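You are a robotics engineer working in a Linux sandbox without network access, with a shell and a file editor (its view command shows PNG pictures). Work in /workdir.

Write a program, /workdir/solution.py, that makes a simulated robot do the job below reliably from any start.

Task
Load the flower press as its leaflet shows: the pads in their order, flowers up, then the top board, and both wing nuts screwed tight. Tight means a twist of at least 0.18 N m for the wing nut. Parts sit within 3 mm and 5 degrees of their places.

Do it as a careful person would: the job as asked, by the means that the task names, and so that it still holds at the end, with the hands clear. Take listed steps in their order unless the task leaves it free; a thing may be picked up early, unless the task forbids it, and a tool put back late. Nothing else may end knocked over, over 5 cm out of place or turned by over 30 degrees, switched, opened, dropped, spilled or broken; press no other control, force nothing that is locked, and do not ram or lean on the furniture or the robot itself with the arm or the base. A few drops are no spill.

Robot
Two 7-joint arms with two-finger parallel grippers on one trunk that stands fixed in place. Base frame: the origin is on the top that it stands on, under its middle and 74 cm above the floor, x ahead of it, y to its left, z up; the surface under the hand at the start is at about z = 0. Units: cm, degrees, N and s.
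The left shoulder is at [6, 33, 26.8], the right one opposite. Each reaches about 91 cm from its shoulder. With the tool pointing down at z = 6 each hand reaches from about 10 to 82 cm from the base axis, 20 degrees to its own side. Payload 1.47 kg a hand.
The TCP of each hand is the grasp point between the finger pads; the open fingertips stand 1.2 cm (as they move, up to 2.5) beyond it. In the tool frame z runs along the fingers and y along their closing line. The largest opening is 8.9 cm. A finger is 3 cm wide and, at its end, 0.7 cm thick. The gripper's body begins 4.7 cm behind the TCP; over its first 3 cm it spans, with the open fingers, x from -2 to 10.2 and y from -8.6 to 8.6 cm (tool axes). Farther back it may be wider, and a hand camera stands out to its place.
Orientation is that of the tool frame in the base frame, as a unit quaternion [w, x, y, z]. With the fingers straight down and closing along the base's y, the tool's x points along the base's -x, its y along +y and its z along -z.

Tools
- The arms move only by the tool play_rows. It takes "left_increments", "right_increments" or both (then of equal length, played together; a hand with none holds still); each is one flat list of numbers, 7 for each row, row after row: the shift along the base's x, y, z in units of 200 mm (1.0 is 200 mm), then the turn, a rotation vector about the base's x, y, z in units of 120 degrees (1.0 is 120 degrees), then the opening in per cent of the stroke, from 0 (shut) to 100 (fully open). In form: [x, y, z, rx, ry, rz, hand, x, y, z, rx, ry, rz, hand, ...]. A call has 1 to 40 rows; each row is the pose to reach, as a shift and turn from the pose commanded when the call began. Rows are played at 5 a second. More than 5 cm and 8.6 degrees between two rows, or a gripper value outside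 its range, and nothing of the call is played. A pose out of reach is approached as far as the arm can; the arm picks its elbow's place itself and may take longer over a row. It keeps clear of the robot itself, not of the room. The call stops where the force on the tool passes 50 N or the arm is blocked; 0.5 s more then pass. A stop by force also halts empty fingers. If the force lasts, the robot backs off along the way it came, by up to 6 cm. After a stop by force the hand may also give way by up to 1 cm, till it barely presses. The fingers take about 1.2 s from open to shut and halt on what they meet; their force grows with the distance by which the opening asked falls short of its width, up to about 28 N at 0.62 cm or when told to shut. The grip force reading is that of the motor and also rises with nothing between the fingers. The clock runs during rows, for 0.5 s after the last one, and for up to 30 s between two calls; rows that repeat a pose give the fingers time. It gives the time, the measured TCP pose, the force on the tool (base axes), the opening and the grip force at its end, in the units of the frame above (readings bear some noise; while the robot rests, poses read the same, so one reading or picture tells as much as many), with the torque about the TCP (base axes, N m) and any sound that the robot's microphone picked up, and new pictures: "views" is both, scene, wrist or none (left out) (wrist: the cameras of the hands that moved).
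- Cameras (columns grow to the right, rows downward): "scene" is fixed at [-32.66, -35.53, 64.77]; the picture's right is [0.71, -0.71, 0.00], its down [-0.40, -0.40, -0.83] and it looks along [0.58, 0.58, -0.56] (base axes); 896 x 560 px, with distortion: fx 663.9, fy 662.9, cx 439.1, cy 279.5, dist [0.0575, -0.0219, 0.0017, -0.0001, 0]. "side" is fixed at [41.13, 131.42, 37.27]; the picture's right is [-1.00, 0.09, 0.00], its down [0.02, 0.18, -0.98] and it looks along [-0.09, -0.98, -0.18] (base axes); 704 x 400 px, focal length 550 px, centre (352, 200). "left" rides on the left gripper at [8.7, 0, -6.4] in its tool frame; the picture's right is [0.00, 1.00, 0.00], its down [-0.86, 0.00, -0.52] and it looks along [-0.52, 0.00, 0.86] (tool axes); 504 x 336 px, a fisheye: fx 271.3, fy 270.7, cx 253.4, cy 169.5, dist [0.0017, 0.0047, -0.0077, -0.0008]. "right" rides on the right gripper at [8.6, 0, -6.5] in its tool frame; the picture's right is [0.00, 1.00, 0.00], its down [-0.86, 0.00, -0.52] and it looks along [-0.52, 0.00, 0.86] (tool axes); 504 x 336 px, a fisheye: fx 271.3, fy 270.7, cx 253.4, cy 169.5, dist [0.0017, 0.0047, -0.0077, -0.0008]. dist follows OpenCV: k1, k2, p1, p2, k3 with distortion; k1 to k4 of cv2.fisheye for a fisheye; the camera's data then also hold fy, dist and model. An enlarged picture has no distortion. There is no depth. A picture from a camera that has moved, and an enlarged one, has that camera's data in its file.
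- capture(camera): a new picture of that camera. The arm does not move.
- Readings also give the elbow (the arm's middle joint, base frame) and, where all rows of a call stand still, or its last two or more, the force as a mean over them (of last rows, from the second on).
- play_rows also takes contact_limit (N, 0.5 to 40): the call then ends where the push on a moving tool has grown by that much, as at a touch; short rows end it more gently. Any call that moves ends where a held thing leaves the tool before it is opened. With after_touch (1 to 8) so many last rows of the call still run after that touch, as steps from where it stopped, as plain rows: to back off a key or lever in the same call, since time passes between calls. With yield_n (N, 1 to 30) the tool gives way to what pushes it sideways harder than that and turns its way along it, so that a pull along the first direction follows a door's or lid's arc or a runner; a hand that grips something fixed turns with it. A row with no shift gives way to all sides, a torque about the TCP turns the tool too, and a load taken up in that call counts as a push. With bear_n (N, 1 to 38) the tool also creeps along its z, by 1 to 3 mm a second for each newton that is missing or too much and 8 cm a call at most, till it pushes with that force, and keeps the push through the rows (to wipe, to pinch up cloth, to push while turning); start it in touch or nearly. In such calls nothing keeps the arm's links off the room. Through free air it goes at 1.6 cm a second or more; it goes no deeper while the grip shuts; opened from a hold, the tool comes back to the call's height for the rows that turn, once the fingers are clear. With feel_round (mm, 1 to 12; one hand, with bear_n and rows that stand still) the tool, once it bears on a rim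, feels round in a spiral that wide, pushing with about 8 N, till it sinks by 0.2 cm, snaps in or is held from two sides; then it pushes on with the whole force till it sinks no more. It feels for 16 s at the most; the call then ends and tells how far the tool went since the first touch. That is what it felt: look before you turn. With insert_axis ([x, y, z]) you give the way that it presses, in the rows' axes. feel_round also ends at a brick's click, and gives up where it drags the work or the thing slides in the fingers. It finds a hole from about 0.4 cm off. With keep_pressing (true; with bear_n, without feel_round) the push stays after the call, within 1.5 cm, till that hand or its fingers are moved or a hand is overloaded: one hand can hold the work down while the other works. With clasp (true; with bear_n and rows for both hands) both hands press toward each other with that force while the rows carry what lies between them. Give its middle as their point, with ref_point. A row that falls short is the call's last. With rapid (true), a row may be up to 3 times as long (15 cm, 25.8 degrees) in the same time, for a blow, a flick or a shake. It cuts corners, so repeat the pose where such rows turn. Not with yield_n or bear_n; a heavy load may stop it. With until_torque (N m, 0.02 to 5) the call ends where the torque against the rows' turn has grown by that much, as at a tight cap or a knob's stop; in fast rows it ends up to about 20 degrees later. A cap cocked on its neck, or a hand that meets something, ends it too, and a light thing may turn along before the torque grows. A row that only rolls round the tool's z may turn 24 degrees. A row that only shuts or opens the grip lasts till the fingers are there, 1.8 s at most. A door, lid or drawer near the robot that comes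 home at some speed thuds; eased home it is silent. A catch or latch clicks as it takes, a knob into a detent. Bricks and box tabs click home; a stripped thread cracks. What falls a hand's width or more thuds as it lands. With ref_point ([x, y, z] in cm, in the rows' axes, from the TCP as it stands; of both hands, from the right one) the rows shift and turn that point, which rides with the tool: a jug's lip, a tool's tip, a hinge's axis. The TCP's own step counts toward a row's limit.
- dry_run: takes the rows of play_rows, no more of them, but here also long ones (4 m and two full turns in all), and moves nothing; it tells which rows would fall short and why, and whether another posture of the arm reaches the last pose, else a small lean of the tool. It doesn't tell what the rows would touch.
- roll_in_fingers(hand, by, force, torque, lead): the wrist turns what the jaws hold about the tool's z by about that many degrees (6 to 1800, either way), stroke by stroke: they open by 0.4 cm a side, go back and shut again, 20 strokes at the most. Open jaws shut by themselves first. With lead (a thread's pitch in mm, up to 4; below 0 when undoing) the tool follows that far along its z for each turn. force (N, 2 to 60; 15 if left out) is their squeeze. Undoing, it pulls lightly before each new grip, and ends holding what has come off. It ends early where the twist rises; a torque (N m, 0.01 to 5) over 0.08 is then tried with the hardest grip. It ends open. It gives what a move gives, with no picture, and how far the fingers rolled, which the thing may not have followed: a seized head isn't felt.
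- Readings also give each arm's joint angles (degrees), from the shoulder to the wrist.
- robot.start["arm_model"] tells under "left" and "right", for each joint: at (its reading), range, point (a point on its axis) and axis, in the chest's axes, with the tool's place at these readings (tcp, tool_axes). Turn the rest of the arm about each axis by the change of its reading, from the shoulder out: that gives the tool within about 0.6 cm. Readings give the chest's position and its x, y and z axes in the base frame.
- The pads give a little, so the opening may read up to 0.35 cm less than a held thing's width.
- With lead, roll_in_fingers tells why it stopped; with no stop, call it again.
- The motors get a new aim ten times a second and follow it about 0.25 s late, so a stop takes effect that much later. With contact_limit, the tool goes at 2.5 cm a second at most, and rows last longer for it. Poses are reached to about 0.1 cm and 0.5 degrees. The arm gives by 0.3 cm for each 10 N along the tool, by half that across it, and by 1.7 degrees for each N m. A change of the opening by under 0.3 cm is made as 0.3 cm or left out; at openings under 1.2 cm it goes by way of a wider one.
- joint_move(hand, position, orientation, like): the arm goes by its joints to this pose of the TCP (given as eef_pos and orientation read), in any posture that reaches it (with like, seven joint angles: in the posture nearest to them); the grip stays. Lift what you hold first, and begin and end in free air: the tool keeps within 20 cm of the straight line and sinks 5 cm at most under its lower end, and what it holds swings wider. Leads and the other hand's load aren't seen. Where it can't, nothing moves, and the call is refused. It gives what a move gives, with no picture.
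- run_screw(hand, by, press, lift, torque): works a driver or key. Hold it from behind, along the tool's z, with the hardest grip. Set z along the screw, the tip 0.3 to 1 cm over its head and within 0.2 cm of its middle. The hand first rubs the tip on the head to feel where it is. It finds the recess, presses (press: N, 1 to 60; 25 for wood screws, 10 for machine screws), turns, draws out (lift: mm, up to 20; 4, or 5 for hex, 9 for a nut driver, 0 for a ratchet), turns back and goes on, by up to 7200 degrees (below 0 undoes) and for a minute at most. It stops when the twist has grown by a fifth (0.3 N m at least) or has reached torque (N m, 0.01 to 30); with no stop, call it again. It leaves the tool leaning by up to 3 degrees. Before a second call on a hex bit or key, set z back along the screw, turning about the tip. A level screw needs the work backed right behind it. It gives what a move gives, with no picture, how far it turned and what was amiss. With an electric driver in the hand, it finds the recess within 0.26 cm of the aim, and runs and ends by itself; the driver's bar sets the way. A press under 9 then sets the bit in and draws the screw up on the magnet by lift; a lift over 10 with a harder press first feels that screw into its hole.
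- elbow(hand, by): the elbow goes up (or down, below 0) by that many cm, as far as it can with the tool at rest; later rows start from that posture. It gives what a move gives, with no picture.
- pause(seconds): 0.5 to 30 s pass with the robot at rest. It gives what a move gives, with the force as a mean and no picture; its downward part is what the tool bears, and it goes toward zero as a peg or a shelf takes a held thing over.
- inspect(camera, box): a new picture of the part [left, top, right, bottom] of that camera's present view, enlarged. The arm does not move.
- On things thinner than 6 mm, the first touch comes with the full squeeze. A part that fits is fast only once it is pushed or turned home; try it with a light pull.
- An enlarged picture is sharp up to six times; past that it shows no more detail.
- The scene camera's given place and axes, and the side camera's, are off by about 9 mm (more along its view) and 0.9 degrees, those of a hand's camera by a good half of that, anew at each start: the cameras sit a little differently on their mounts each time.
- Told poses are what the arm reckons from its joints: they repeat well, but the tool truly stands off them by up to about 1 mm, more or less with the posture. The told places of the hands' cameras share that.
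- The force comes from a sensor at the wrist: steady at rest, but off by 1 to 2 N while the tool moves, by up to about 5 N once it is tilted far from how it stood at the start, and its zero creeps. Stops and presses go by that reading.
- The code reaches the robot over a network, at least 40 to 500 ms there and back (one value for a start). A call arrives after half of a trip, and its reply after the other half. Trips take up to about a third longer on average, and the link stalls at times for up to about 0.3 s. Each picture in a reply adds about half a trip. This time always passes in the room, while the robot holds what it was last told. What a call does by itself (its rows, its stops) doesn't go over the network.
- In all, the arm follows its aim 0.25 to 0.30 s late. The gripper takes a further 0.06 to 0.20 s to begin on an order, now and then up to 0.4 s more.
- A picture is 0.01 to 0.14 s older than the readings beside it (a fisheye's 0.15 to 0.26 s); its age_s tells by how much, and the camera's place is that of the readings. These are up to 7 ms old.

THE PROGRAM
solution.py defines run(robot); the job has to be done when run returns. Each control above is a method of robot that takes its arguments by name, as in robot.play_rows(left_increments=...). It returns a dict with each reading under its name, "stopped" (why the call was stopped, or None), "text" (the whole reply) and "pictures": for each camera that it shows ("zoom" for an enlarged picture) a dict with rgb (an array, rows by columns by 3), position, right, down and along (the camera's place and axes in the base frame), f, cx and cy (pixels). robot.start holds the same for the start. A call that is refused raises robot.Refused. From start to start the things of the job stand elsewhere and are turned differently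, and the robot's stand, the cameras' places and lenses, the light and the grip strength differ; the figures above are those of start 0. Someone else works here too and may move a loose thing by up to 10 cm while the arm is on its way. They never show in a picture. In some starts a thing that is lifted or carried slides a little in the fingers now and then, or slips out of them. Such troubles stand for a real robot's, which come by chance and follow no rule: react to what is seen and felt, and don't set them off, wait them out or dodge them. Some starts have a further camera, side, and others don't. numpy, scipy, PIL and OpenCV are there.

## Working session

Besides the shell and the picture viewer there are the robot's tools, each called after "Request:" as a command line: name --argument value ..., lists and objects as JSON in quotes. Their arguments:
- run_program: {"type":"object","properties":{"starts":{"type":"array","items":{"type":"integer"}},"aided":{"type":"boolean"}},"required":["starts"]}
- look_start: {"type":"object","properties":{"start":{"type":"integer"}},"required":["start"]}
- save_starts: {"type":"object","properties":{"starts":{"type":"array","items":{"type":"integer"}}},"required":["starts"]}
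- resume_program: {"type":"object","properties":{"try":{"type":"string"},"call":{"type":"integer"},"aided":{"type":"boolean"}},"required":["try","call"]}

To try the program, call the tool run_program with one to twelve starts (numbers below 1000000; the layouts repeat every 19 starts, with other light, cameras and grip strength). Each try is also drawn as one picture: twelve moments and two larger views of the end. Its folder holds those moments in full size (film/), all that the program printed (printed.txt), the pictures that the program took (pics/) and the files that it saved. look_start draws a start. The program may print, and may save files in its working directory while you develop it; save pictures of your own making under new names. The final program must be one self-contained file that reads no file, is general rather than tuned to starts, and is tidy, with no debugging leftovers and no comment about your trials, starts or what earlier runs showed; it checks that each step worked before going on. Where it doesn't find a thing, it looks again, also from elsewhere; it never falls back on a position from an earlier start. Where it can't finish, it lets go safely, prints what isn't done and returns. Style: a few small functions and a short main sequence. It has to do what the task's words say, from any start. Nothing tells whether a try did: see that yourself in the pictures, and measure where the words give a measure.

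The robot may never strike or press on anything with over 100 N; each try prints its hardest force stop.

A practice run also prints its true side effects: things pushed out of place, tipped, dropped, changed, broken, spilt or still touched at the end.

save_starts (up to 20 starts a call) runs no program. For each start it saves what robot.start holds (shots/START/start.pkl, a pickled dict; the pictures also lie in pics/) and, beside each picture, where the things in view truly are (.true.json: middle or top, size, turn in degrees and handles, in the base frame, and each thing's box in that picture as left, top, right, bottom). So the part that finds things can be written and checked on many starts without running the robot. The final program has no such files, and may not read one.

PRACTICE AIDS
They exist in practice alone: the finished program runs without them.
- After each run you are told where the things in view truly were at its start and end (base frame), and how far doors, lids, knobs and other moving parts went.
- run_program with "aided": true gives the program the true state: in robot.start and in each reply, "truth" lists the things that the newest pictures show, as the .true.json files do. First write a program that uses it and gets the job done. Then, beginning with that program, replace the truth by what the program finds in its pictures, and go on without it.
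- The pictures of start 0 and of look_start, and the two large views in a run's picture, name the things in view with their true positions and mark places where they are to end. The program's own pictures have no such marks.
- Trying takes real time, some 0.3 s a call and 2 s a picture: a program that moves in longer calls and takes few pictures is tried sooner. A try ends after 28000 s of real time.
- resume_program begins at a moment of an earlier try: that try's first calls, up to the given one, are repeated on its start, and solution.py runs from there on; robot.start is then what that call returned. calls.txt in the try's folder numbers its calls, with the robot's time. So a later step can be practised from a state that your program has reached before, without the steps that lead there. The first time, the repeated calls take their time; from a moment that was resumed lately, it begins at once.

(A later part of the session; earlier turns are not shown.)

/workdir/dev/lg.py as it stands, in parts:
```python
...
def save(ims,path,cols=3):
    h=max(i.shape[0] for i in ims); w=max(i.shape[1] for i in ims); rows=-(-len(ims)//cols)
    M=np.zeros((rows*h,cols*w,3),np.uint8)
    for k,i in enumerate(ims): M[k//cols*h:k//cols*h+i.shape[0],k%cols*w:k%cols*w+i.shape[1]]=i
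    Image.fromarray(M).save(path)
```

```bash
cd /workdir/dev; cat p2_see.py p3_find.py; cat t83.py preset.py preset.txt harness.py ed.py
```

```text
# ---------------------------------------------------------------- seeing

MOUNT = np.array([0.3, 0.3, 0.3, 0.5, 0.5, 0.5])
Match = namedtuple("Match", "view part points pixels normals weights")


class View:
    """A picture of a hand camera. The mount is that camera's measured offset, in the tool's axes."""

    def __init__(self, picture, tool, gap, mount):
        self.lens, self.tool, self.mount, self.fingers = picture, tool, mount, finger_shape(gap)
        self.image = cv2.GaussianBlur(np.float32(picture["rgb"]), (0, 0), 0.7)
        axes = Rotation.from_matrix(np.array([picture[k] for k in ("right", "down", "along")]).T)
        self.told = inv(tool) @ pose(picture["position"], axes.as_matrix())

    @property
    def eye(self):
        return carry(self.tool, self.told[:3, 3] + self.mount[:3])

    def project(self, points):
        lens = self.lens
        local = (points - self.eye) @ (self.tool @ turn(*self.mount[3:]) @ self.told)[:3, :3]
        scale = 1 / np.maximum(local[..., 2], 1e-3)
        if lens.get("model") == "fisheye":
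            off = norm(local[..., :2], axis=-1) + 1e-9
            angle = np.arctan2(off, local[..., 2])
            scale = angle * np.polyval([*lens["dist"][::-1], 1], np.minimum(angle, 1.2) ** 2) / off
        return local[..., :2] * scale[..., None] * [lens["f"], lens.get("fy", lens["f"])] + [lens["cx"], lens["cy"]]

    def shows(self, points, parts=()):
        pixels = self.project(points)
        shown = ((pixels > 3) & (pixels < np.array(self.image.shape[1::-1]) - 4)).all(-1)
        for part in (Part("fingers", self.fingers, self.tool), *parts):
            shown[shown] = part.entry(self.eye, points[shown]) == 1
        return shown

    def sample(self, pixels):
        return cv2.remap(self.image, np.float32(pixels), None, cv2.INTER_LINEAR, borderMode=cv2.BORDER_REPLICATE)

    def colours(self, points):
        return self.sample(self.project(points).reshape(-1, points.shape[-2], 2)).reshape(points.shape)

    def onto(self, points, z):
        """Where the lines of sight through the points meet the level z."""
        rays = points - self.eye
        return self.eye + rays * (z - self.eye[2]) / rays[..., 2:]


def match(view, part, reach, others=()):
    """Looks for a step in colour across each edge of the part, within reach (cm) of where it should be."""
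    points, directions = part.shape.outline(part.pose, view.eye)
    shown = view.shows(carry(part.pose, points), [other for other in others if other is not part])
    points, directions = points[shown], directions[shown]
    if len(points) < 8:
        return Match(view, part, points[:0], np.zeros((0, 2)), np.zeros((0, 2)), np.zeros(0))
    pixels = view.project(carry(part.pose, points))
    along = view.project(carry(part.pose, points + 0.01 * directions)) - pixels
    along /= norm(along, axis=1, keepdims=True) + 1e-12
    normals = along[:, ::-1] * [1, -1]
    reach = max(1.5, reach * view.lens["f"] / norm(part.pose[:3, 3] - view.eye))
    steps = np.arange(-round(reach) * 2 - 4, round(reach) * 2 + 5) / 2
    lines = pixels[:, None] + steps[:, None] * normals[:, None]
    profile = sum(view.sample(lines + k * along[:, None]) for k in (-1, 0, 1)) / 3
    slope = norm(profile[:, 2:] - profile[:, :-2], axis=2)
    left, middle, right = slope[:, :-2], slope[:, 1:-1], slope[:, 2:]
    peaks = np.sqrt(middle) * (middle > left) * (middle >= right) * np.exp(-(steps[2:-2] / reach) ** 2)
    best = np.arange(len(points)), peaks.argmax(1)
    fine = (right - left)[best] / np.maximum((2 * middle - left - right)[best], 1e-6) / 4
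    found = pixels + (steps[2:-2][best[1]] + np.clip(fine, -0.25, 0.25))[:, None] * normals
    return Match(view, part, points, found, normals, np.clip(middle[best] / 8 - 0.3, 0, 1) * (peaks[best] > 0))


def misses(m):
    return ((m.pixels - m.view.project(carry(m.part.pose, m.points))) * m.normals).sum(1)


def solve(matches, priors, tolerance, mount=None):
    """Moves the parts, and the camera's mount if it is given, so that their edges meet the matches."""
    slots = {part: slice(6 * i, 6 * i + 6) for i, part in enumerate(priors)}
    stiffness = 1 / np.r_[np.ravel([part.spread for part in priors]), MOUNT if mount is not None else MOUNT * 1e-6] ** 2
    for _ in range(4):
        offsets = [twist(inv(prior) @ part.pose) for part, prior in priors.items()]
        H, g = np.diag(stiffness), -stiffness * np.r_[np.ravel(offsets), np.zeros(6) if mount is None else mount]
        for m in matches:
            world, error = carry(m.part.pose, m.points), misses(m)
            moved = m.view.project(world[:, None] + 0.01 * np.eye(3)) - m.view.project(world)[:, None]
            rate = 100 * (moved * m.normals[:, None]).sum(2)
            J = np.zeros((len(error), len(g)))
            for slot, T, origin, sign in ((slots.get(m.part), m.part.pose, m.part.pose[:3, 3], 1),
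                                          (slice(-6, None), m.view.tool, m.view.eye, -1)):
                if slot:
                    J[:, slot] = sign * np.c_[rate @ T[:3, :3], np.radians(np.cross(world - origin, rate)) @ T[:3, :3]]
            scale = np.maximum(0.6, tolerance * norm(rate, axis=1))
            weights = m.weights / (1 + (error / scale) ** 2) ** 2 / scale ** 2 / 4
            H, g = H + J.T @ (weights[:, None] * J), g + J.T @ (weights * error)
        step = np.linalg.solve(H, g)
        for part, slot in slots.items():
            part.pose = part.pose @ pose(step[slot][:3]) @ turn(*step[slot][3:])
        if mount is not None:
            mount += step[-6:]


def fit(parts, views, reach=0.6, others=(), mount=None):
    """Fits the parts to the views and returns the share of their edges that was found."""
    priors = {part: part.pose for part in parts}
    for near in reach * np.array([1, 0.7, 0.45, 0.25, 0.12]):
        matches = [match(view, part, near, [*parts, *others]) for view in views for part in parts]
        solve(matches, priors, near / 2, mount)
    found = np.concatenate([m.weights * (abs(misses(m)) < max(1, m.view.lens["f"] / 500)) for m in matches])
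    return found.sum() / max(len(found), 40)


def ranked(options):
    return sorted(options, key=itemgetter(0), reverse=True)


def search(view, shape, poses, radius, cell, keep):
    """Slides the shape, in each of the poses, over the view as seen from above; returns the best places."""
    centre, span = poses[0][:3, 3], round(radius / cell)
    margin = round(norm(shape.edges[:, 0], axis=1).max() * 1.6 / cell)
    axis = np.arange(-span - margin, span + margin + 1) * cell
    floor = centre + grid(axis, axis, [0])[:, :, 0]
    image, shown = view.colours(floor), view.shows(floor)
    dx, dy = (cv2.Sobel(image, -1, *order) / 8 for order in ((0, 1), (1, 0)))
    responses = []
    for angle in np.radians(np.arange(0, 180, 15)):
        across = norm(dy * np.cos(angle) - dx * np.sin(angle), axis=2)
        along = norm(dx * np.cos(angle) + dy * np.sin(angle), axis=2)
        sharp = np.clip((across - 2 * along - 1) / 8, 0, 1)
        sharp = cv2.GaussianBlur(cv2.dilate(np.float32(sharp), np.ones((3, 3))), (0, 0), 0.7)
        responses.append(np.where(shown, sharp, np.float32(0.35)))
    found = []
    for T in poses:
        points, directions = shape.outline(T, view.eye)
        a, b = (view.onto(carry(T, points + k * directions), centre[2])[:, :2] for k in (0, 0.01))
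        cells = np.clip(np.round((a - centre[:2]) / cell).astype(int) + margin, 0, 2 * margin)
        bins = np.round(heading((b - a).T) / 15).astype(int) % 12
        score = sum(responses[k][i:i + 2 * span + 1, j:j + 2 * span + 1] for k, (i, j) in zip(bins, cells)) / len(a)
        for i, j in np.argwhere((score == cv2.dilate(score, np.ones((15, 15)))) & (score > 0.4)):
            found.append((score[i, j], shift((i - span) * cell, (j - span) * cell) @ T))
    return ranked(found)[:keep]



# ---------------------------------------------------------------- finding the parts

CELL = 0.2
FLOOR = grid(np.arange(2, 52, CELL), np.arange(-36, 62, CELL), [0])[:, :, 0]
FACE = Shape(1.0).marking(rectangle(LENGTH, WIDTH), 0)
FACE.marking(rectangle(LENGTH, WIDTH)[[1, 2]], 0).marking(rectangle(LENGTH, WIDTH)[[3, 0]], 0)
SLABS = {name: stack_shape([name]) for name in KINDS}
NUT = nut_shape()
BOLT = Shape(0.15).prism(circle(0.4), -1.6, -0.25, rims=False).marking(circle(0.3), 0)


def lookup(chart, points):
    """The values of a chart over FLOOR under the points."""
    cells = np.round((points[..., :2] - FLOOR[0, 0, :2]) / CELL).astype(int)
    return chart[np.clip(cells[..., 0], 0, chart.shape[0] - 1), np.clip(cells[..., 1], 0, chart.shape[1] - 1)]


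def widen(chart, by):
    size = 2 * round(by / CELL) + 1
    return cv2.dilate(np.float32(chart), cv2.getStructuringElement(cv2.MORPH_ELLIPSE, (size, size)))


def height_chart(parts):
    heights, sky = np.zeros(FLOOR.shape[:2]), np.array([0, 0, 1e5])
    for part in parts:
        near = norm(FLOOR[..., :2] - part.pose[:2, 3], axis=2) < LENGTH * 0.7
        heights[near] = np.maximum(heights[near], sky[2] * (1 - part.entry(sky, FLOOR[near])))
    return heights


def find_ground(views):
    """The level of the table and of the green craft board, as a chart over FLOOR."""
    floor = FLOOR + [0, 0, MAT_HEIGHT]
    layers = [np.where(view.shows(floor)[..., None], view.colours(floor), np.nan) for view in views]
    red, green, blue = np.moveaxis(np.ma.median(np.ma.masked_invalid(layers), 0).filled(0), -1, 0)
    mask = np.uint8((green > 1.18 * red) & (green > blue) & (blue > 0.55 * green))
    _, labels, stats, _ = cv2.connectedComponentsWithStats(cv2.morphologyEx(mask, cv2.MORPH_OPEN, np.ones((3, 3))))
    cells = np.argwhere((labels > 0) & (stats[labels, cv2.CC_STAT_AREA] > 12 / CELL ** 2))
    need(len(cells), "the craft board is not in sight")
    corners = cv2.boxPoints(cv2.minAreaRect(np.int32(cells[:, ::-1])))
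    return cv2.fillConvexPoly(np.zeros_like(mask), np.int32(corners * 16), 1, shift=4) * MAT_HEIGHT


def lay_flat(part, ground, tolerance):
    """Holds the part to the ground in later fits, if that bears it level and it lies about so."""
    level = shift(*part.pose[:2, 3]) @ turn(z=heading(part.pose[:, 0])) @ turn(x=180 * (tilt(part.pose) > 90))
    height = lookup(ground, part.points).max()
    level, borne = grounded(part.shape, level, height), lookup(ground, level[:2, 3] + circle(1.5)).min() == height
    flat = borne and abs(carry(level, part.shape.edges[:, 0]) - part.points).max() < tolerance
    if flat:
        part.pose, part.spread = level, FLAT
    return flat


def identify(views, face, others=(), names=KINDS):
    """Tells by its colours which slab shows a face at this pose, and which way round it lies: (misfit, name, pose)."""
    spots = (grid([-8.4, -6.7, 6.7, 8.4], [-2, -1.3, 1.3, 2]), grid([-5.5, -3, -1, 1], [-2.1, 2.1]),
             circle(0.75, 3.4), circle(0.75, -3.4))
    colours = []
    for spot in spots:
        points = carry(face, np.c_[spot.reshape(-1, 2), np.full(spot.size // 2, 0.05)])
        seen = np.concatenate([view.colours(points)[view.shows(points, others)] for view in views])
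        colours.append(np.median(seen, 0) if len(seen) else [np.nan] * 3)
    options = []
    for name in names:
        thickness, body, card, petal = KINDS[name]
        for expected, doubt, T in (([body, card, petal, card], 0, shift(z=-thickness)),
                                   ([body, card, card, petal], 0, shift(z=-thickness) @ turn(z=180)),
                                   ([body] * 4, 0.02, turn(x=180))):
            ratios = np.ma.masked_invalid(np.log(np.add(colours, 50) / np.add(expected, 50)))
            options.append((doubt + (ratios.std() + ratios.mask.mean() / 3 if ratios.count() else 1), name, face @ T))
    return min(options, key=itemgetter(0))


def find_faces(view, level=1.6):
    """Poses of what looks like a slab's upper face, about flat and near this level."""
    centre = pose(view.onto(carry(view.tool, [7, 0, 0]), level))
    faces = []
    for score, T in search(view, FACE, [centre @ turn(z=a) for a in range(0, 180, 3)], 28, CELL, 300):
        if score > 0.76 and all(apart(T, other) > 4 for other in faces):
            faces.append(T)
    return faces


def appraise(views, face, spread=LOOSE):
    """Names and fits the slab with this upper face: (merit, part)."""
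    for reach in (0.8, 0.5):
        misfit, name, T = identify(views, face)
        part = Part(name, SLABS[name], T, spread)
        share = fit([part], views, reach)
        face = part.pose @ inv(T) @ face
    return share - 2 * misfit, part


def refit(part, views, others=()):
    """Fits a slab or stack, if need be from several poses near its own; returns the share of its edges found."""
    best, nudges = (-1, None), product((0, -0.6, 0.6), (0, -6, 6))
    ray = (part.middle - views[0].eye) / norm(part.middle - views[0].eye)
    if part.spread is HELD:
        starts = [part.pose @ shift(x) for x in sorted(range(-7, 8), key=abs)]
    elif part.spread is FLAT:
        starts = [part.pose @ shift(y=step) @ turn(z=angle / 2) for step, angle in nudges]
    else:
        starts = [pose(step * ray) @ part.pose @ turn(x=angle) for step, angle in nudges]
    for part.pose in starts + [part.pose @ shift(x) for x in (-1.3, 1.3)]:
        fit([part], views, 0.8, others)
        best = max(best, (fit([part], views, 0.3, others), part.pose), key=itemgetter(0))
        if best[0] > (0.72 if part.spread is LOOSE else 0.85):
            break
    share, part.pose = best
    return share


def settle(part, views, ground, others=()):
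    """Fits a slab or stack, flat on the ground unless it clearly lies otherwise; returns the share of edges found."""
    start, part.spread = part.pose, LOOSE
    share = refit(part, views, others)
    options = [] if lay_flat(part, ground, 0.5) else [(share - 0.15, part.pose, LOOSE)]
    for part.pose in (start, part.pose):
        if lay_flat(part, ground, 0.7):
            options.append((refit(part, views, others), part.pose, FLAT))
    _, part.pose, part.spread = ranked(options)[0]
    return fit([part], views, 0.3, others)


def calibrate(views, mount, ground):
    """Finds the camera's offset from the slabs that the views show, and from the levels that they lie on."""
    parts, matches = {}, []
    for merit, part, view in ranked((*appraise([v], face, LYING), v) for v in views for face in find_faces(v)):
        first = parts.get(part.name, part)
        if merit > 0.35 and apart(first.pose, part.pose) < 2.5:
            parts[part.name], m = first, match(view, part, 0.2)
            way = np.sign(first.pose[:3, 0] @ part.pose[:3, 0])
            matches.append(m._replace(part=first, points=m.points * [way, way, 1]))
    need(len(parts) > 2, "too few parts are in sight")
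    for tolerance in (1, 0.3, 0.1):
        solve(matches, {part: part.pose for part in parts.values()}, tolerance, mount)
    need(sum(lay_flat(part, ground, 2.5) for part in parts.values()) > 1, "too few parts lie flat")
    for tolerance in (1, 0.3):
        solve(matches, {part: part.pose for part in parts.values()}, tolerance, mount)
    return fit(list(parts.values()), views, 0.3, mount=mount)


def find_slabs(views, levels, leaflet):
    """The best candidate for each kind of slab, by name. What shows beyond this x is a picture on the leaflet."""
    faces, slabs = [], {}
    for view, level in product(views, levels):
        faces += [T for T in find_faces(view, level) if all(apart(T, other) > 0.5 for other in faces)]
    for merit, part in ranked(appraise(views, face) for face in faces):
        wanted = merit > 0.2 and part.middle[0] < leaflet and part.name not in slabs
        if wanted and refit(part, views, list(slabs.values())) > 0.5:
            slabs[part.name] = part
    return slabs


def rests(part, heights, tolerance):
    """Whether the part lies on what the chart shows, neither sunk into it nor floating over it."""
    gaps = part.points[:, 2] - lookup(heights, part.points)
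    return np.percentile(gaps, 10) > -tolerance and gaps.min() < tolerance


def find_tumbled(views, name, spot, heights, others):
    """The slab of this name near the spot, however it lies, or None. The last two views are close ones."""
    turns = [turn(z=yaw) @ turn(x=roll) for yaw, roll in product(range(0, 180, 4), range(0, 360, 20))]
    faces, found = (shift(z=KINDS[name].thickness), turn(x=180)), [(0.5, None)]
    for view, z in product(views[-2:], (1, 3, 5.5, 8)):
        hits = search(view, SLABS[name], [shift(*spot[:2], z) @ T for T in turns], 12, 0.25, 200)
        slabs = [Part(name, SLABS[name], T) for _, T in hits]
        for slab in [slab for slab in slabs if rests(slab, heights, 1.5)][:10]:
            fit([slab], views, 0.8, others)
            sides = [identify(views, slab.pose @ face, [slab, *others], [name]) for face in faces]
            misfit, _, slab.pose = min(sides, key=itemgetter(0))
            found.append(((fit([slab], views, 0.4, others) - 2 * misfit) * rests(slab, heights, 0.5), slab))
    return ranked(found)[0][1]


def find_nut_spots(views, parts, levels):
    """Places above the levels where the views agree on a small thing yellower than its surroundings, best first."""
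    points = FLOOR + (np.nan_to_num(levels) + 0.7)[..., None] * [0, 0, 1]
    shown = np.array([view.shows(points, parts) for view in views]) & np.isfinite(levels)
    red, green, blue = np.moveaxis([view.colours(points) + 10 for view in views], -1, 0)
    yellow = np.maximum(100 * np.log((red + green) / blue), 20)
    usual = np.max([median_filter(yellow, size) for size in ((1, 45, 1), (1, 1, 45))], 0)
    brass = shown * np.clip((yellow - 20 - usual) / 30, 0, 1)
    near, far = (cv2.GaussianBlur(brass.sum(0) / (shown.sum(0) + 0.5), (0, 0), r / CELL) for r in (0.7, 2.5))
    votes = np.float32(near - 1.5 * far)
    peaks = (votes == widen(votes, 1.5)) & (votes > 0.05)
    return points[peaks][np.argsort(-votes[peaks])]


def lies_on_side(nut):
    return abs(tilt(nut.pose) - 90) < 17


def rest_on(nut, view, levels, tolerance=1):
    """Size tells distance only roughly: slides the nut along the line of sight onto a level that is near."""
    if lies_on_side(nut):  # it rolls freely from wing to wing, so it is taken as midway
        nut.pose = pose(nut.pose[:3, 3]) @ turn(z=heading(nut.pose[:, 2]) + 90) @ turn(x=90)
    rise = min(np.array(levels) - nut.points[:, 2].min(), key=abs)
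    if abs(rise) < tolerance:
        nut.pose = pose(view.onto(nut.middle, nut.middle[2] + rise) - nut.middle) @ nut.pose


def locate(part, view, poses, radius, others=(), keep=6):
    """Puts a small part where it fits best within the radius of the poses; returns the share of its edges found."""
    best = (0, part.pose)
    for _, part.pose in search(view, part.shape, poses, radius, 0.07, keep):
        fit([part], [view], 0.35, others)
        best = max(best, (fit([part], [view], 0.12, others), part.pose), key=itemgetter(0))
    share, part.pose = best
    return share


def turned_about(T):
    return [T @ turn(z=angle) for angle in (0, -4, 4, -16, 16)]


def find_nut(view, spot, ground, others):
    """The nut near this spot, however it lies, or None."""
    upright = [turn(z=a) for a in range(0, 180, 6)]
    tipped = [turn(z=a) @ turn(y=b) @ turn(z=c) for a, b, c in
              product(range(0, 360, 20), range(20, 160, 20), range(0, 180, 22))]
    found = [(0.62, None)]
    for turns in (upright, tipped):
        nut = Part("wing nut", NUT, pose(spot))
        found.append((locate(nut, view, [pose(spot) @ T @ shift(z=-1) for T in turns], 1.6, others, 10), nut))
        rest_on(nut, view, lookup(ground, nut.points))
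        if found[-1][0] > 0.66:
            break
    return ranked(found)[0][1]
# Monte Carlo of dropped nuts, with ideal execution
exec(open('/workdir/dev/t66.py').read().split("if __name__=='__main__'")[0])
class Done(Exception): pass
def settle_nut(b,n,T):
    t=tilt(T)
    if t<36: R=turn(z=heading(T[:,0]))
    else: R=pose(axes=T[:3,:3])
    n.pose=grounded(NUT,shift(*T[:2,3])@R,0); n.pose=grounded(NUT,n.pose,lookup(b.ground,n.points).max())
def rel(self,part,grasps,goals):
    p=self.plan(part,grasps,goals,(self.left,self.right))
    if p is None:
        for m in MODE:
            try: return self.push(part) if m=='p' else slide(self,part)
            except Setback: pass
        raise Setback('x')
    self.log.append('%s%d'%(p[0].side[0],tilt(p[2]))); settle_nut(self,part,p[2])
Bench.relocate=rel
import os; MODE=os.environ['MODE']
def slide(self,nut):
    press,heights=self.press,self.obstacles(self.press); first=self.nuts[0]; self.nuts=[nut]; heights=self.obstacles(press)
    try:
        goals=[]
        for T in self.places(press,[heading(press.pose[:,0])]):
            way=offset(press.pose,T)[:3]; path=press.points+np.linspace(.1,1,10)[:,None,None]*way
            if abs(way[2])<.3 and norm(way)>3 and (lookup(heights,path)<path[...,2]+.3).all(): goals.append(T)
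        p=self.plan(press,PRESS_GRASPS,goals[:20],(self.left,self.right)); need(p,'x')
        self.log.append('slide%d'%apart(press.pose,p[2])); first.pose=p[2]@inv(press.pose)@first.pose; press.pose=p[2]
    finally: self.nuts=[first,nut]

old=Bench.reach_for
def rf(self,part,sweeps):
    arm,T,way=old(self,part,sweeps); self.log.append('push%s%d'%(arm.side[0],norm(way))); settle_nut(self,part,pose(way*(1-1/norm(way)))@part.pose); raise Done
Bench.reach_for=rf; Bench.approach=lambda *a:None
def pk(self,*a,**k): self.log.append('OK'); raise StopIteration
Bench.pick=pk
rng=np.random.default_rng(int(sys.argv[1])); N=int(sys.argv[2]); bad=0; tot=0
for k in map(int,sys.argv[3:]):
    b=staged(k); b.slabs={}; b.layers=list(KINDS); b.press.shape=stack_shape(b.layers); b.press.spread=FLAT
    if b.press.pose[0,0]<0: b.press.pose=b.press.pose@turn(z=180)
    home=b.press.pose
    for i in range(N):
        b.press.pose=home
        first=Part('wing nut',NUT,b.bolt(-1,6.6)@turn(z=rng.uniform(0,180)))
        while True:
            kind=rng.choice(['up','side','side','side','wing','t124']); RR=dict(up=turn(),side=turn(x=90),wing=turn(y=43),t124=turn(x=124))[kind]
            x,y=rng.uniform(-14,11),rng.uniform(-8,8); p=carry(b.press.pose,[x,y,0]); n=Part('wing nut',NUT,shift()); settle_nut(b,n,pose(p)@turn(z=rng.uniform(0,360))@RR)
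            if lookup(height_chart([b.press]),n.points).max()==0 and np.ptp(lookup(b.ground,n.points))==0: break
        b.nuts=[first,n]; b.log=[]; b.missed=[]; t=time.time()
        for _ in range(6):
            try: start_nut(b,1)
            except Done: pass
            except StopIteration: break
            except Setback as e: b.log.append('NOHAND'); break
        ok=b.log[-1]=='OK'; bad+=not ok; tot+=1
        print(k,b.press.pose[:2,3],'y%d'%heading(b.press.pose[:,0]),kind,'%.1f %.1f'%(x,y),*b.log,'%.0fs'%(time.time()-t),'' if ok else '<<<<<< %s'%n.middle,flush=True)
print(bad,'of',tot)

# ======== resume preset (development only)
_P = {}
_old_init, _old_attempt, _SKIP = Bench.__init__, attempt, [0]
def _init(self, robot):
    lines = open('/workdir/dev/preset.txt').read().strip().split('\n'); _P.update(eval(lines[0])); _SKIP[0] = _P.get('skip', 0); print(lines[0])
    open('/workdir/dev/preset.txt', 'w').write('\n'.join(lines[1:] or lines))
    st = pickle.load(open('/workdir/shots/%d/start.pkl' % _P['start'], 'rb'))
    for k in ('arm_model', 'pictures', 'chest position'): robot.start[k] = st[k]
    _old_init(self, robot)
    for a in (self.left, self.right): a.opening = min(OPEN, float(a.gap)); a.camera.told = View(st['pictures'][a.side], pose(st[a.side + '_eef_pos'], Rotation.from_quat(np.roll(st[a.side + '_orientation'], -1)).as_matrix()), 8, a.mount).told
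    self.left.mount[:] = _P['mount']; self.calibrated = _P.get("cal", True); self.layers = list(KINDS)[:_P['layers']]
    x, y, z, yaw = _P['press']; self.press = Part('press', stack_shape(self.layers), shift(x, y, z) @ turn(z=yaw), FLAT)
Bench.__init__ = _init
def attempt(bench, step):
    _SKIP[0] -= 1
    if _SKIP[0] < -_P.get('steps', 99): raise SystemExit
    return _SKIP[0] >= 0 or _old_attempt(bench, step)
dict(start=104,layers=6,press=(33.8,-19.0,0,16),mount=[0,0,0,0,0,0],skip=8,steps=2)

# ======== development harness (not part of the final program)
import pickle, time, inspect as _inspect
np.set_printoptions(precision=2, suppress=True, linewidth=220)
_LOG, _TRUTH, _CLOCK = [], {}, [0]
import builtins
_TRACE, _BRIEF = open('trace.txt', 'w'), []
def print(*a):
    builtins.print(*a, file=_TRACE, flush=True)
    if str(a[0]).startswith(('Setback', 'Not done', 'The press is l', 'clock')): _BRIEF.append('%s:%s' % (int(_CLOCK[0]), ' '.join(map(str, a)).replace('Setback: ', '')[:60]))
def _where():
    return '<'.join(f.function for f in _inspect.stack()[2:7] if f.function not in ('call', 'glide', 'swing', '_call', '<genexpr>', '_wrapped', '<lambda>', 'attempt', 'run', '_run'))
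_old_call = Arm.call
def _call(self, name, **k):
    try: r = _old_call(self, name, **k)
    except Setback as e:
        print('   ! refused', self.side, _where(), np.array(k.get('position', [])), str(e)[:300]); raise
    s = self.side; _CLOCK[0] = r.get('clock', _CLOCK[0])
    if _CLOCK[0] > 1700: raise SystemExit('clock cap')
    nuts = [t for t in r.get('truth') or [] if t['name'] == 'wing nut']
    for t in r.get('truth') or []: _TRUTH[t['name']] = t
    if nuts: _TRUTH['nuts'] = nuts
    if name in ('capture', 'inspect'):
        _LOG.append(dict(tag=_where(), cam=s, pic=list(r['pictures'].values())[0], tool=self.tool, gap=self.gap, mount=self.mount.copy(), truth=r.get('truth'), clock=_CLOCK[0]))
        print('   . %s pic %d %s' % (_CLOCK[0], len(_LOG) - 1, _where()))
    elif name != 'pause':
        q = r[s + '_orientation']; T = pose(r[s + '_eef_pos'], Rotation.from_quat(np.roll(q, -1)).as_matrix())
        extra = [l[:150] for l in r['text'].split('\n') if l and not l.startswith(('left_', 'right_', 'clock', 'chest', 'stopped', 'truth', 'hardest', 'stops so')) and 'joints allow' not in l]
        print('   . %s %s %s %s yaw %.0f lean %.0f F %s Mz %.2f gap %.2f J %s %s %s' % (_CLOCK[0], s[0], _where(), np.array(r[s + '_eef_pos']), heading(T[:, 1]) + 90, 180 - tilt(T), np.array(r[s + '_wrist_force']), r[s + '_moment'][2], r[s + '_finger_gap'], np.round(r[s + '_joint angles']).astype(int), (r['stopped'] or '')[11:75], extra or ''))
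    return r
Arm.call = _call
def _err(p):
    if p.shape is NUT:
        c = carry(p.pose, [0, 0, 1.1]); ts = _TRUTH.get('nuts')
        t = min(ts, key=lambda t: norm(c - t['centre'])) if ts else None
    else:
        t = _TRUTH.get(BASE if p.name == 'press' else p.name); c = carry(p.pose, [0, 0, 4 if p.name in ('press', BASE) else KINDS[p.name].thickness / 2])
    return '%s %s y%.0f t%.0f%s%s' % (p.name[:6], c, heading(p.pose[:, 0]), tilt(p.pose), ' F' * (p.spread is FLAT), '' if t is None else ' err %s y%.1f t%d' % (c - t['centre'], wrap(2 * (heading(p.pose[:, 0]) - t['yaw'])) / 2, t['tilt']))
def _wrap(owner, name, after):
    old = owner[name] if isinstance(owner, dict) else getattr(owner, name)
    def _wrapped(*a, **k):
        t = time.process_time(); r = old(*a, **k); text = after(r, *a, **k)
        if text: print('%s %s [%.1fs] %s' % (_CLOCK[0], name, time.process_time() - t, text))
        return r
    owner.__setitem__(name, _wrapped) if isinstance(owner, dict) else setattr(owner, name, _wrapped)
_G = globals()
_wrap(Bench, 'survey', lambda r, b: 'mount %s layers %d\n      ' % (b.left.mount, len(b.layers)) + '\n      '.join(_err(p) for p in b.parts()))
_wrap(Bench, 'look_again', lambda r, b, p: _err(p))
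_wrap(Bench, 'appraise_press', lambda r, b, v, l, T: r[0] and '%d %.2f %s' % (len(l), r[0], _err(r[1])))
_wrap(Bench, 'plan', lambda r, b, p, *a: p.name + (' none' if r is None else ' %s grasp %s w%.1f goal %s y%.0f t%.0f' % (r[0].side, twist(r[1].pose @ turn(x=180)), r[1].width, r[2][:3, 3], heading(r[2][:, 0]), tilt(r[2]))))
_wrap(_G, 'find_tumbled', lambda r, *a: str(r and _err(r)))
_wrap(_G, 'calibrate', lambda r, *a: '%.2f' % r)
_wrap(_G, 'find_nut', lambda r, v, s, *a: '%s -> %s' % (s, r and _err(r)))
_wrap(_G, 'thread_slab', lambda r, b, s, g: '%s grip %s press %s' % (r, twist(g @ turn(x=180) @ turn(z=180 * (g[0, 0] < 0))), _err(b.press)))
_wrap(_G, 'thread_nut', lambda r, b, n, g, s: '%s bolt-seat %s' % (r, n.pose[:2, 3] - s[:2, 3]))
for _n in ('set_out_base', 'load', 'start_nut', 'tighten'): _wrap(_G, _n, lambda r, b, **k: '==> %s %s' % (r, k))
_wrap(_G, 'locate', lambda r, p, v, *a: _inspect.stack()[2].function == 'thread_nut' and '%s %.2f in tool %s' % (p.name, r, twist(inv(v.tool @ shift(z=2.68) @ turn(x=180)) @ p.pose @ turn(z=180 * (p.pose[:, 0] @ v.tool[:, 0] < 0)))))
_run = run
def run(robot):
    try: _run(robot)
    except SystemExit: print('Not done: clock cap')
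    finally:
        pickle.dump(_LOG, open('log.pkl', 'wb')); print('clock', _CLOCK[0], 'cpu %.0f' % time.process_time()); builtins.print(' | '.join(_BRIEF[:5] + ['...'] * (len(_BRIEF) > 8) + _BRIEF[5:][-3:]))
def sub(f,a,b,n=1):
    f='/workdir/dev/'+{'1':'p1_geo.py','2':'p2_see.py','3':'p3_find.py','4':'p4_arm.py','5':'p5_job.py','h':'harness.py'}.get(str(f),str(f))
    s=open(f).read(); assert s.count(a)==n,(f,a,s.count(a)); open(f,'w').write(s.replace(a,b))
```

```bash
cd /workdir/dev; for f in o_p.txt o_s.txt o_ps.txt o_sp.txt; do echo == $f; tail -1 $f; done; grep '<<<' o_s.txt | head -30; echo; grep -c slide o_s.txt; grep -c push o_p.txt; grep '<<<' o_ps.txt; cat t66.py | head -40
```

```text
== o_p.txt
19 of 133
== o_s.txt
18 of 133
== o_ps.txt
4 of 133
== o_sp.txt
15 of 133
2 [ 30. -10.] y0 t124 10.9 -4.1 slide14 slide4 slide4 slide4 slide4 slide4 12s <<<<<< [ 43.6 -28.1   0.9]
2 [ 32. -24.] y0 side -7.6 4.2 NOHAND 1s <<<<<< [ 23.7 -19.5   0.9]
2 [ 32. -24.] y0 side 0.7 5.4 NOHAND 2s <<<<<< [ 31.9 -18.4   0.9]
3 [ 28. -24.] y-30 side -4.1 7.1 slide4 slide4 slide4 slide6 slide5 l23 9s <<<<<< [30.1  4.   1.6]
5 [34. -9.] y0 side -13.1 -1.1 slide12 slide4 slide4 slide4 slide4 slide4 8s <<<<<< [ 20.1 -21.8   0.9]
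5 [34. -9.] y0 side -12.5 -6.5 slide12 slide4 slide4 slide4 slide4 slide4 9s <<<<<< [ 21.4 -28.3   0.9]
6 [34. -5.] y0 side -12.4 -7.2 slide9 slide4 slide4 slide4 slide4 slide4 9s <<<<<< [ 18.4 -21.4   0.9]
7 [ 28. -13.] y-30 t124 -12.8 -6.9 slide10 slide4 slide6 slide6 slide4 slide4 12s <<<<<< [ 17.8 -23.2   0.9]
7 [ 24. -17.] y-30 t124 6.3 7.7 slide10 slide3 slide3 slide3 slide3 slide3 12s <<<<<< [ 41.9 -19.7   0.9]
8 [32.  1.] y0 side -13.0 -6.5 slide15 slide3 slide3 slide4 slide4 slide3 9s <<<<<< [ 17.8 -17.7   0.9]
10 [ 34. -11.] y0 t124 -3.5 -7.6 l90 slide5 slide4 slide4 slide4 slide4 10s <<<<<< [30.1  1.   0.9]
10 [ 32. -12.] y0 side -6.0 3.1 slide6 slide4 l89 slide9 slide4 slide4 9s <<<<<< [30.1  1.   0.9]
11 [ 34. -13.] y30 wing 10.8 -7.3 slide11 slide4 slide4 slide4 slide4 slide4 13s <<<<<< [ 47.3 -25.4   1.2]
11 [ 34. -24.] y30 t124 0.4 4.6 NOHAND 2s <<<<<< [ 32.  -19.1   0.9]
11 [ 34. -24.] y30 side -3.1 5.9 NOHAND 1s <<<<<< [ 28.9 -19.8   0.9]
11 [ 34. -24.] y30 side -8.2 3.6 NOHAND 2s <<<<<< [ 25.2 -24.2   0.9]
14 [34. -9.] y0 t124 4.0 -7.4 l90 slide5 slide4 slide4 slide4 slide4 9s <<<<<< [31.3  3.   0.9]
14 [30. -9.] y0 t124 -6.0 3.8 slide7 l90 slide12 slide3 slide5 slide4 9s <<<<<< [31.3  3.   0.9]

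67
53
2 [ 30. -10.] y0 t124 10.9 -4.1 slide14 slide4 slide4 slide4 slide4 slide4 15s <<<<<< [ 43.6 -28.1   0.9]
2 [ 32. -24.] y0 side 0.7 5.4 NOHAND 2s <<<<<< [ 31.9 -18.4   0.9]
11 [ 34. -13.] y30 wing 10.8 -7.3 slide11 slide4 slide4 slide4 slide4 slide4 15s <<<<<< [ 47.3 -25.4   1.2]
11 [ 34. -24.] y30 t124 0.4 4.6 NOHAND 2s <<<<<< [ 32.  -19.1   0.9]
import sys
exec(open('/workdir/dev/t20.py').read().split("if __name__")[0])
def staged(k):
    b=bench_for(k); plan=b.plan(b.press,BOLT_GRASPS,b.places(b.press)[:80],(b.left,b.right))
    p=b.press
    ok=p.pose[0,3]>22 and norm(p.points[:,:2]-b.left.foot,axis=1).min()>22 and np.ptp(lookup(b.ground,p.points))==0
    if plan and not ok: b.press.pose=plan[2]
    return b
if __name__=='__main__':
  for k in map(int,sys.argv[1:]):
    b=staged(k); out=[]; t=time.time()
    for n in ORDER:
        if n in b.slabs:
            s=b.slabs[n]
            if n!='plain pad':
                P=b.turning_places(s); out.append('%s:%d%s'%(n[:4],len(P),[(int(T[0,3]),int(T[1,3]),round(heading(T[:,0]))) for T in P[:1]]))
            b.slabs.pop(n)
        b.layers=b.layers+[n]; b.press.shape=stack_shape(b.layers)
    print(k,'%.0fs'%(time.time()-t),b.press.pose[:2,3],*out,flush=True)
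```

Request:
save_starts --starts '[114,117]'

```text
shots/114: start.pkl, pics/000_scene.true.json, pics/000_right.true.json, pics/000_left.true.json, pics/000_side.true.json
shots/117: start.pkl, pics/000_scene.true.json, pics/000_right.true.json, pics/000_left.true.json, pics/000_side.true.json
```

```bash
cd /workdir/dev; cat drop.py; cat tr.sh; cat lg.py; ls ../runs | tail -30; grep -n "" ../runs/054_start114/printed.txt | head -40; sed -n 300,400p ../runs/054_start114/calls.txt | cut -c1-170
```

```text
# ======== drop a held slab near the press and log the views (development only)
def _run(robot):
    b = Bench(robot); a = b.left; a.opening = 4.6
    P = b.press.pose; side = np.sign((inv(P) @ a.tool)[1, 3])
    if 'dy' in _P: a.move(shift(*(P[:3, 1] * side * (_P['dy'] - 8.5) + P[:3, 0] * _P.get('dx', 0))) @ a.aim)
    b.dropped = a.tool; a.grip(7.5); a.rise(); b.known = False
    if _P.get('go'):
        name = ORDER[len(b.layers) - 1]
        print('Not done: ', _old_attempt(b, partial(load, name=name))); return
    views = []
    for x, y, yaw, lean in TOUR:
        a.travel(shift(x, y, 26) @ facing(yaw, lean)); views.append(a.look())
    b.ground = find_ground(views)
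    b.look_at(P[:3, 3] + [0, 0, 10])
    t = _TRUTH[ORDER[len(b.layers) - 1]]; print('Not done:', t['centre'], t['yaw'], t['tilt'])
#!/bin/bash
# brief trace
grep -v "travel<\|pic [0-9]\|find_nut\|wing n \[\|move<rise<look" /workdir/runs/$1*/trace.txt | sed 's/J \[[^]]*\]//; s/the force on the tool changed.*/touch/' | cut -c1-${2:-170}
import sys, pickle, glob
sys.path.insert(0,'/workdir/dev')
from clean import *
import clean
from PIL import Image
np.set_printoptions(precision=2, suppress=True, linewidth=220)
def load_log(run):
    L=pickle.load(open(glob.glob('/workdir/runs/%s*/log.pkl'%run)[0],'rb'))
    for e in L: e['view']=View(e['pic'],e['tool'],e['gap'],e['mount'])
    return L
def draw(view,parts,scale=2,others=()):
    im=cv2.resize(np.uint8(view.lens['rgb']),None,fx=scale,fy=scale,interpolation=cv2.INTER_CUBIC)
    for p in parts:
        pts,_=p.shape.outline(p.pose,view.eye); W=carry(p.pose,pts); W=W[view.shows(W,[o for o in parts if o is not p])]
        for u,v in view.project(W): cv2.circle(im,(int(round((u+.5)*scale-.5)),int(round((v+.5)*scale-.5))),1,(255,0,255),-1)
    return im
def save(ims,path,cols=3):
    h=max(i.shape[0] for i in ims); w=max(i.shape[1] for i in ims); rows=-(-len(ims)//cols)
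    M=np.zeros((rows*h,cols*w,3),np.uint8)
    for k,i in enumerate(ims): M[k//cols*h:k//cols*h+i.shape[0],k%cols*w:k%cols*w+i.shape[1]]=i
    Image.fromarray(M).save(path)
048_start103
048_start104
048_start105
048_start106
048_start107
048_start108
048_start109
048_start110
048_start111
050_start104
051_start104
052_start104
053_start101
053_start104
053_start105
053_start109
053_start78
053_start88
054_start112
054_start113
054_start114
054_start115
054_start116
054_start117
054_start118
054_start119
054_start120
054_start121
054_start122
054_start123
1:Setback: the hand met something over the cornflower pad
2:Setback: the left arm fell short: stopped (left hand): the held thing left the tool; the commanded pose is now the measured one
3:Setback: the left arm fell short: stopped (left hand): the held thing left the tool; the commanded pose is now the measured one
4:Setback: no hand gets at the wing nut
5:Setback: a wing nut is not in sight
6:Setback: a wing nut is not in sight
7:Setback: a wing nut is not in sight
8:Setback: the press is not to be seen as it should be
9:Setback: the press is not to be seen as it should be
10:Setback: the press is not to be seen as it should be
11:Setback: the press is not to be seen as it should be
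12:Setback: the press is not to be seen as it should be
13:Setback: the press is not to be seen as it should be
14:Not done: start the second wing nut, tighten the first wing nut, tighten the second wing nut
300 501.0 s play_rows
301 503.2 s play_rows
302 504.7 s play_rows
303 507.7 s play_rows
304 508.6 s play_rows
305 509.4 s play_rows
306 510.9 s play_rows
307 511.9 s play_rows
308 513.3 s joint_move
309 514.4 s pause
310 514.5 s capture
311 516.3 s play_rows
312 519.5 s joint_move
313 520.6 s pause
314 520.7 s inspect
315 524.9 s play_rows
316 526.8 s play_rows
317 528.2 s play_rows
318 529.8 s play_rows
319 531.4 s joint_move
320 532.9 s play_rows
321 533.9 s play_rows
322 534.7 s play_rows
323 536.5 s joint_move
324 538.0 s joint_move
325 539.9 s joint_move
326 542.0 s joint_move
327 543.1 s pause
328 543.2 s capture
329 545.1 s joint_move
330 547.0 s joint_move
331 548.1 s pause
332 548.1 s capture
333 550.1 s joint_move
334 551.8 s joint_move
335 552.9 s pause
336 553.0 s capture
337 556.3 s joint_move
338 557.4 s pause
339 557.5 s capture
340 559.4 s joint_move
341 561.2 s joint_move
342 562.3 s pause
343 562.4 s capture
344 573.9 s joint_move
345 576.3 s joint_move
346 577.4 s pause
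347 577.5 s inspect
348 580.8 s joint_move
349 581.9 s pause
350 582.0 s inspect
351 585.2 s joint_move
352 586.3 s pause
353 586.4 s inspect
354 590.2 s play_rows
355 591.2 s play_rows
356 592.0 s play_rows
357 594.5 s joint_move
358 596.2 s joint_move
359 597.9 s joint_move
360 599.8 s joint_move
361 600.9 s pause
362 601.0 s capture
363 603.7 s joint_move
364 605.7 s joint_move
365 606.8 s pause
366 606.9 s capture
367 608.9 s joint_move
368 610.0 s pause
369 610.1 s capture
370 613.0 s joint_move
371 614.1 s pause
372 614.1 s capture
373 616.6 s joint_move
374 617.7 s pause
375 617.8 s capture
376 627.8 s joint_move
377 629.4 s joint_move
378 630.5 s pause
379 630.6 s inspect
380 633.1 s joint_move
381 634.2 s pause
382 634.3 s inspect
383 637.6 s joint_move
384 638.7 s pause
385 638.8 s inspect
386 642.1 s play_rows
387 644.0 s play_rows
388 647.4 s joint_move
389 648.4 s pause
390 648.5 s inspect
391 652.0 s play_rows
392 654.3 s play_rows
393 659.1 s play_rows
394 660.4 s play_rows
395 662.0 s play_rows
396 663.7 s joint_move
397 665.4 s joint_move
398 667.6 s joint_move
399 669.7 s joint_move
400 670.8 s pause
```

```bash
cd /workdir/runs/054_start117; cat printed.txt; ls; ls pics | wc -l; ls pics | grep -v json | sed -n '60,200p' | tr '\n' ' '; awk '{print $1,$2,$4}' calls.txt | sed -n '600,640p;790,870p' | tr '\n' ';'
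```

```text
Setback: stopped in row 4 (left hand): the held thing left the tool; the commanded pose is now the measured one
Setback: stopped in row 4 (left hand): the held thing left the tool; the commanded pose is now the measured one
Setback: the left arm fell short: stopped (left hand): the held thing left the tool; the commanded pose is now the measured one
Setback: the left arm finds no way
Setback: the left arm fell short: stopped (left hand): the held thing left the tool; the commanded pose is now the measured one
Setback: a wing nut is not in sight
Setback: a wing nut is not in sight
Setback: the press is not to be seen as it should be
Setback: the press is not to be seen as it should be
The press is loaded and tight.
calls.txt
film
film.png
pics
printed.txt
solution.py
346
321_left.png 324_left.png 329_zoom.png 333_zoom.png 338_left.png 346_left.png 354_left.png 359_left.png 368_left.png 376_left.png 381_left.png 390_left.png 398_left.png 402_left.png 410_left.png 418_left.png 422_zoom.png 437_left.png 441_left.png 445_left.png 448_left.png 452_left.png 457_zoom.png 460_zoom.png 464_zoom.png 468_zoom.png 480_left.png 484_left.png 489_left.png 492_left.png 496_left.png 500_zoom.png 503_zoom.png 506_zoom.png 511_zoom.png 516_zoom.png 530_left.png 534_left.png 537_left.png 541_left.png 544_left.png 548_zoom.png 551_zoom.png 554_zoom.png 558_zoom.png 563_zoom.png 567_zoom.png 579_left.png 583_left.png 587_left.png 591_left.png 595_left.png 599_zoom.png 602_zoom.png 605_zoom.png 609_zoom.png 613_zoom.png 618_zoom.png 625_zoom.png 633_zoom.png 677_left.png 686_left.png 690_left.png 694_left.png 698_left.png 701_left.png 705_zoom.png 709_zoom.png 712_zoom.png 716_zoom.png 724_left.png 728_left.png 732_left.png 736_left.png 739_left.png 744_zoom.png 747_zoom.png 750_zoom.png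 755_zoom.png 768_left.png 772_left.png 776_left.png 779_left.png 782_left.png 787_zoom.png 790_zoom.png 794_zoom.png 799_zoom.png 807_zoom.png 817_zoom.png 860_left.png 870_left.png 874_left.png 878_left.png 881_left.png 885_left.png 889_zoom.png 892_zoom.png 896_zoom.png 920_left.png 929_left.png 934_left.png 937_left.png 941_left.png 945_zoom.png 948_zoom.png 953_zoom.png 967_left.png 971_left.png 983_left.png 987_left.png 990_left.png 993_left.png 997_left.png 600 1024.6 play_rows;601 1028.0 play_rows;602 1029.4 play_rows;603 1031.6 play_rows;604 1033.0 play_rows;605 1035.7 play_rows;606 1037.1 play_rows;607 1039.3 play_rows;608 1040.9 play_rows;609 1044.0 play_rows;610 1045.4 play_rows;611 1047.7 play_rows;612 1049.1 play_rows;613 1051.8 play_rows;614 1052.6 play_rows;615 1053.4 play_rows;616 1054.8 play_rows;617 1055.8 play_rows;618 1057.1 joint_move;619 1058.2 pause;620 1058.2 capture;621 1060.4 play_rows;622 1061.2 play_rows;623 1062.1 play_rows;624 1064.0 joint_move;625 1065.5 joint_move;626 1067.1 joint_move;627 1069.1 joint_move;628 1070.1 pause;629 1070.2 capture;630 1072.6 joint_move;631 1074.9 joint_move;632 1075.9 pause;633 1076.0 capture;634 1078.4 joint_move;635 1079.9 joint_move;636 1081.0 pause;637 1081.0 capture;638 1084.1 joint_move;639 1086.3 joint_move;640 1087.3 pause;790 1363.7 play_rows;791 1365.4 play_rows;792 1368.5 play_rows;793 1369.3 play_rows;794 1370.2 play_rows;795 1371.6 play_rows;796 1372.6 play_rows;797 1374.4 joint_move;798 1375.5 pause;799 1375.6 capture;800 1378.5 play_rows;801 1379.4 play_rows;802 1380.2 play_rows;803 1382.0 joint_move;804 1383.7 joint_move;805 1385.2 joint_move;806 1387.1 joint_move;807 1388.1 pause;808 1388.2 capture;809 1390.1 joint_move;810 1391.7 joint_move;811 1392.8 pause;812 1392.9 capture;813 1394.7 joint_move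;814 1396.1 joint_move;815 1397.2 pause;816 1397.2 capture;817 1400.4 joint_move;818 1401.5 pause;819 1401.5 capture;820 1403.6 joint_move;821 1406.0 joint_move;822 1407.1 pause;823 1407.2 capture;824 1422.0 joint_move;825 1423.6 joint_move;826 1424.7 pause;827 1424.8 inspect;828 1426.6 joint_move;829 1427.6 pause;830 1427.7 inspect;831 1429.5 play_rows;832 1434.6 joint_move;833 1435.7 pause;834 1435.8 inspect;835 1437.0 joint_move;836 1439.3 play_rows;837 1440.9 play_rows;838 1443.9 play_rows;839 1445.3 play_rows;840 1447.5 play_rows;841 1449.0 play_rows;842 1452.0 play_rows;843 1453.4 play_rows;844 1455.6 play_rows;845 1457.0 play_rows;846 1460.1 play_rows;847 1461.5 play_rows;848 1463.7 play_rows;849 1465.3 play_rows;850 1468.9 play_rows;851 1469.7 play_rows;852 1470.5 play_rows;853 1471.9 play_rows;854 1472.9 play_rows;855 1474.4 joint_move;856 1475.5 pause;857 1475.6 capture;858 1477.7 play_rows;859 1478.6 play_rows;860 1479.4 play_rows;861 1481.3 joint_move;862 1483.0 joint_move;863 1484.6 joint_move;864 1486.6 joint_move;865 1487.6 pause;866 1487.7 capture;867 1490.3 joint_move;868 1492.5 joint_move;869 1493.9 joint_move;870 1494.9 pause;
```

```bash
cd /workdir/dev; python3 -c "
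from PIL import Image
ims=[Image.open('/workdir/runs/054_start117/pics/%s_left.png'%n) for n in (677,860,920)]
M=Image.new('RGB',(504*3,336))
for i,im in enumerate(ims): M.paste(im,(504*i,0))
M.save('m.png')
"; cat /workdir/runs/054_start117/pics/677_left.json
```

```text
{"position": [32.23, -34.9, 23.56], "right": [-1.0, 0.0006, 0.0002], "down": [0.0006, 0.8548, 0.5189], "along": [0.0002, 0.5189, -0.8548], "f": 271.3, "cx": 253.4, "cy": 169.5, "fy": 270.7, "dist": [0.0017, 0.0047, -0.0077, -0.0008], "model": "fisheye", "age_s": 0.219}
```

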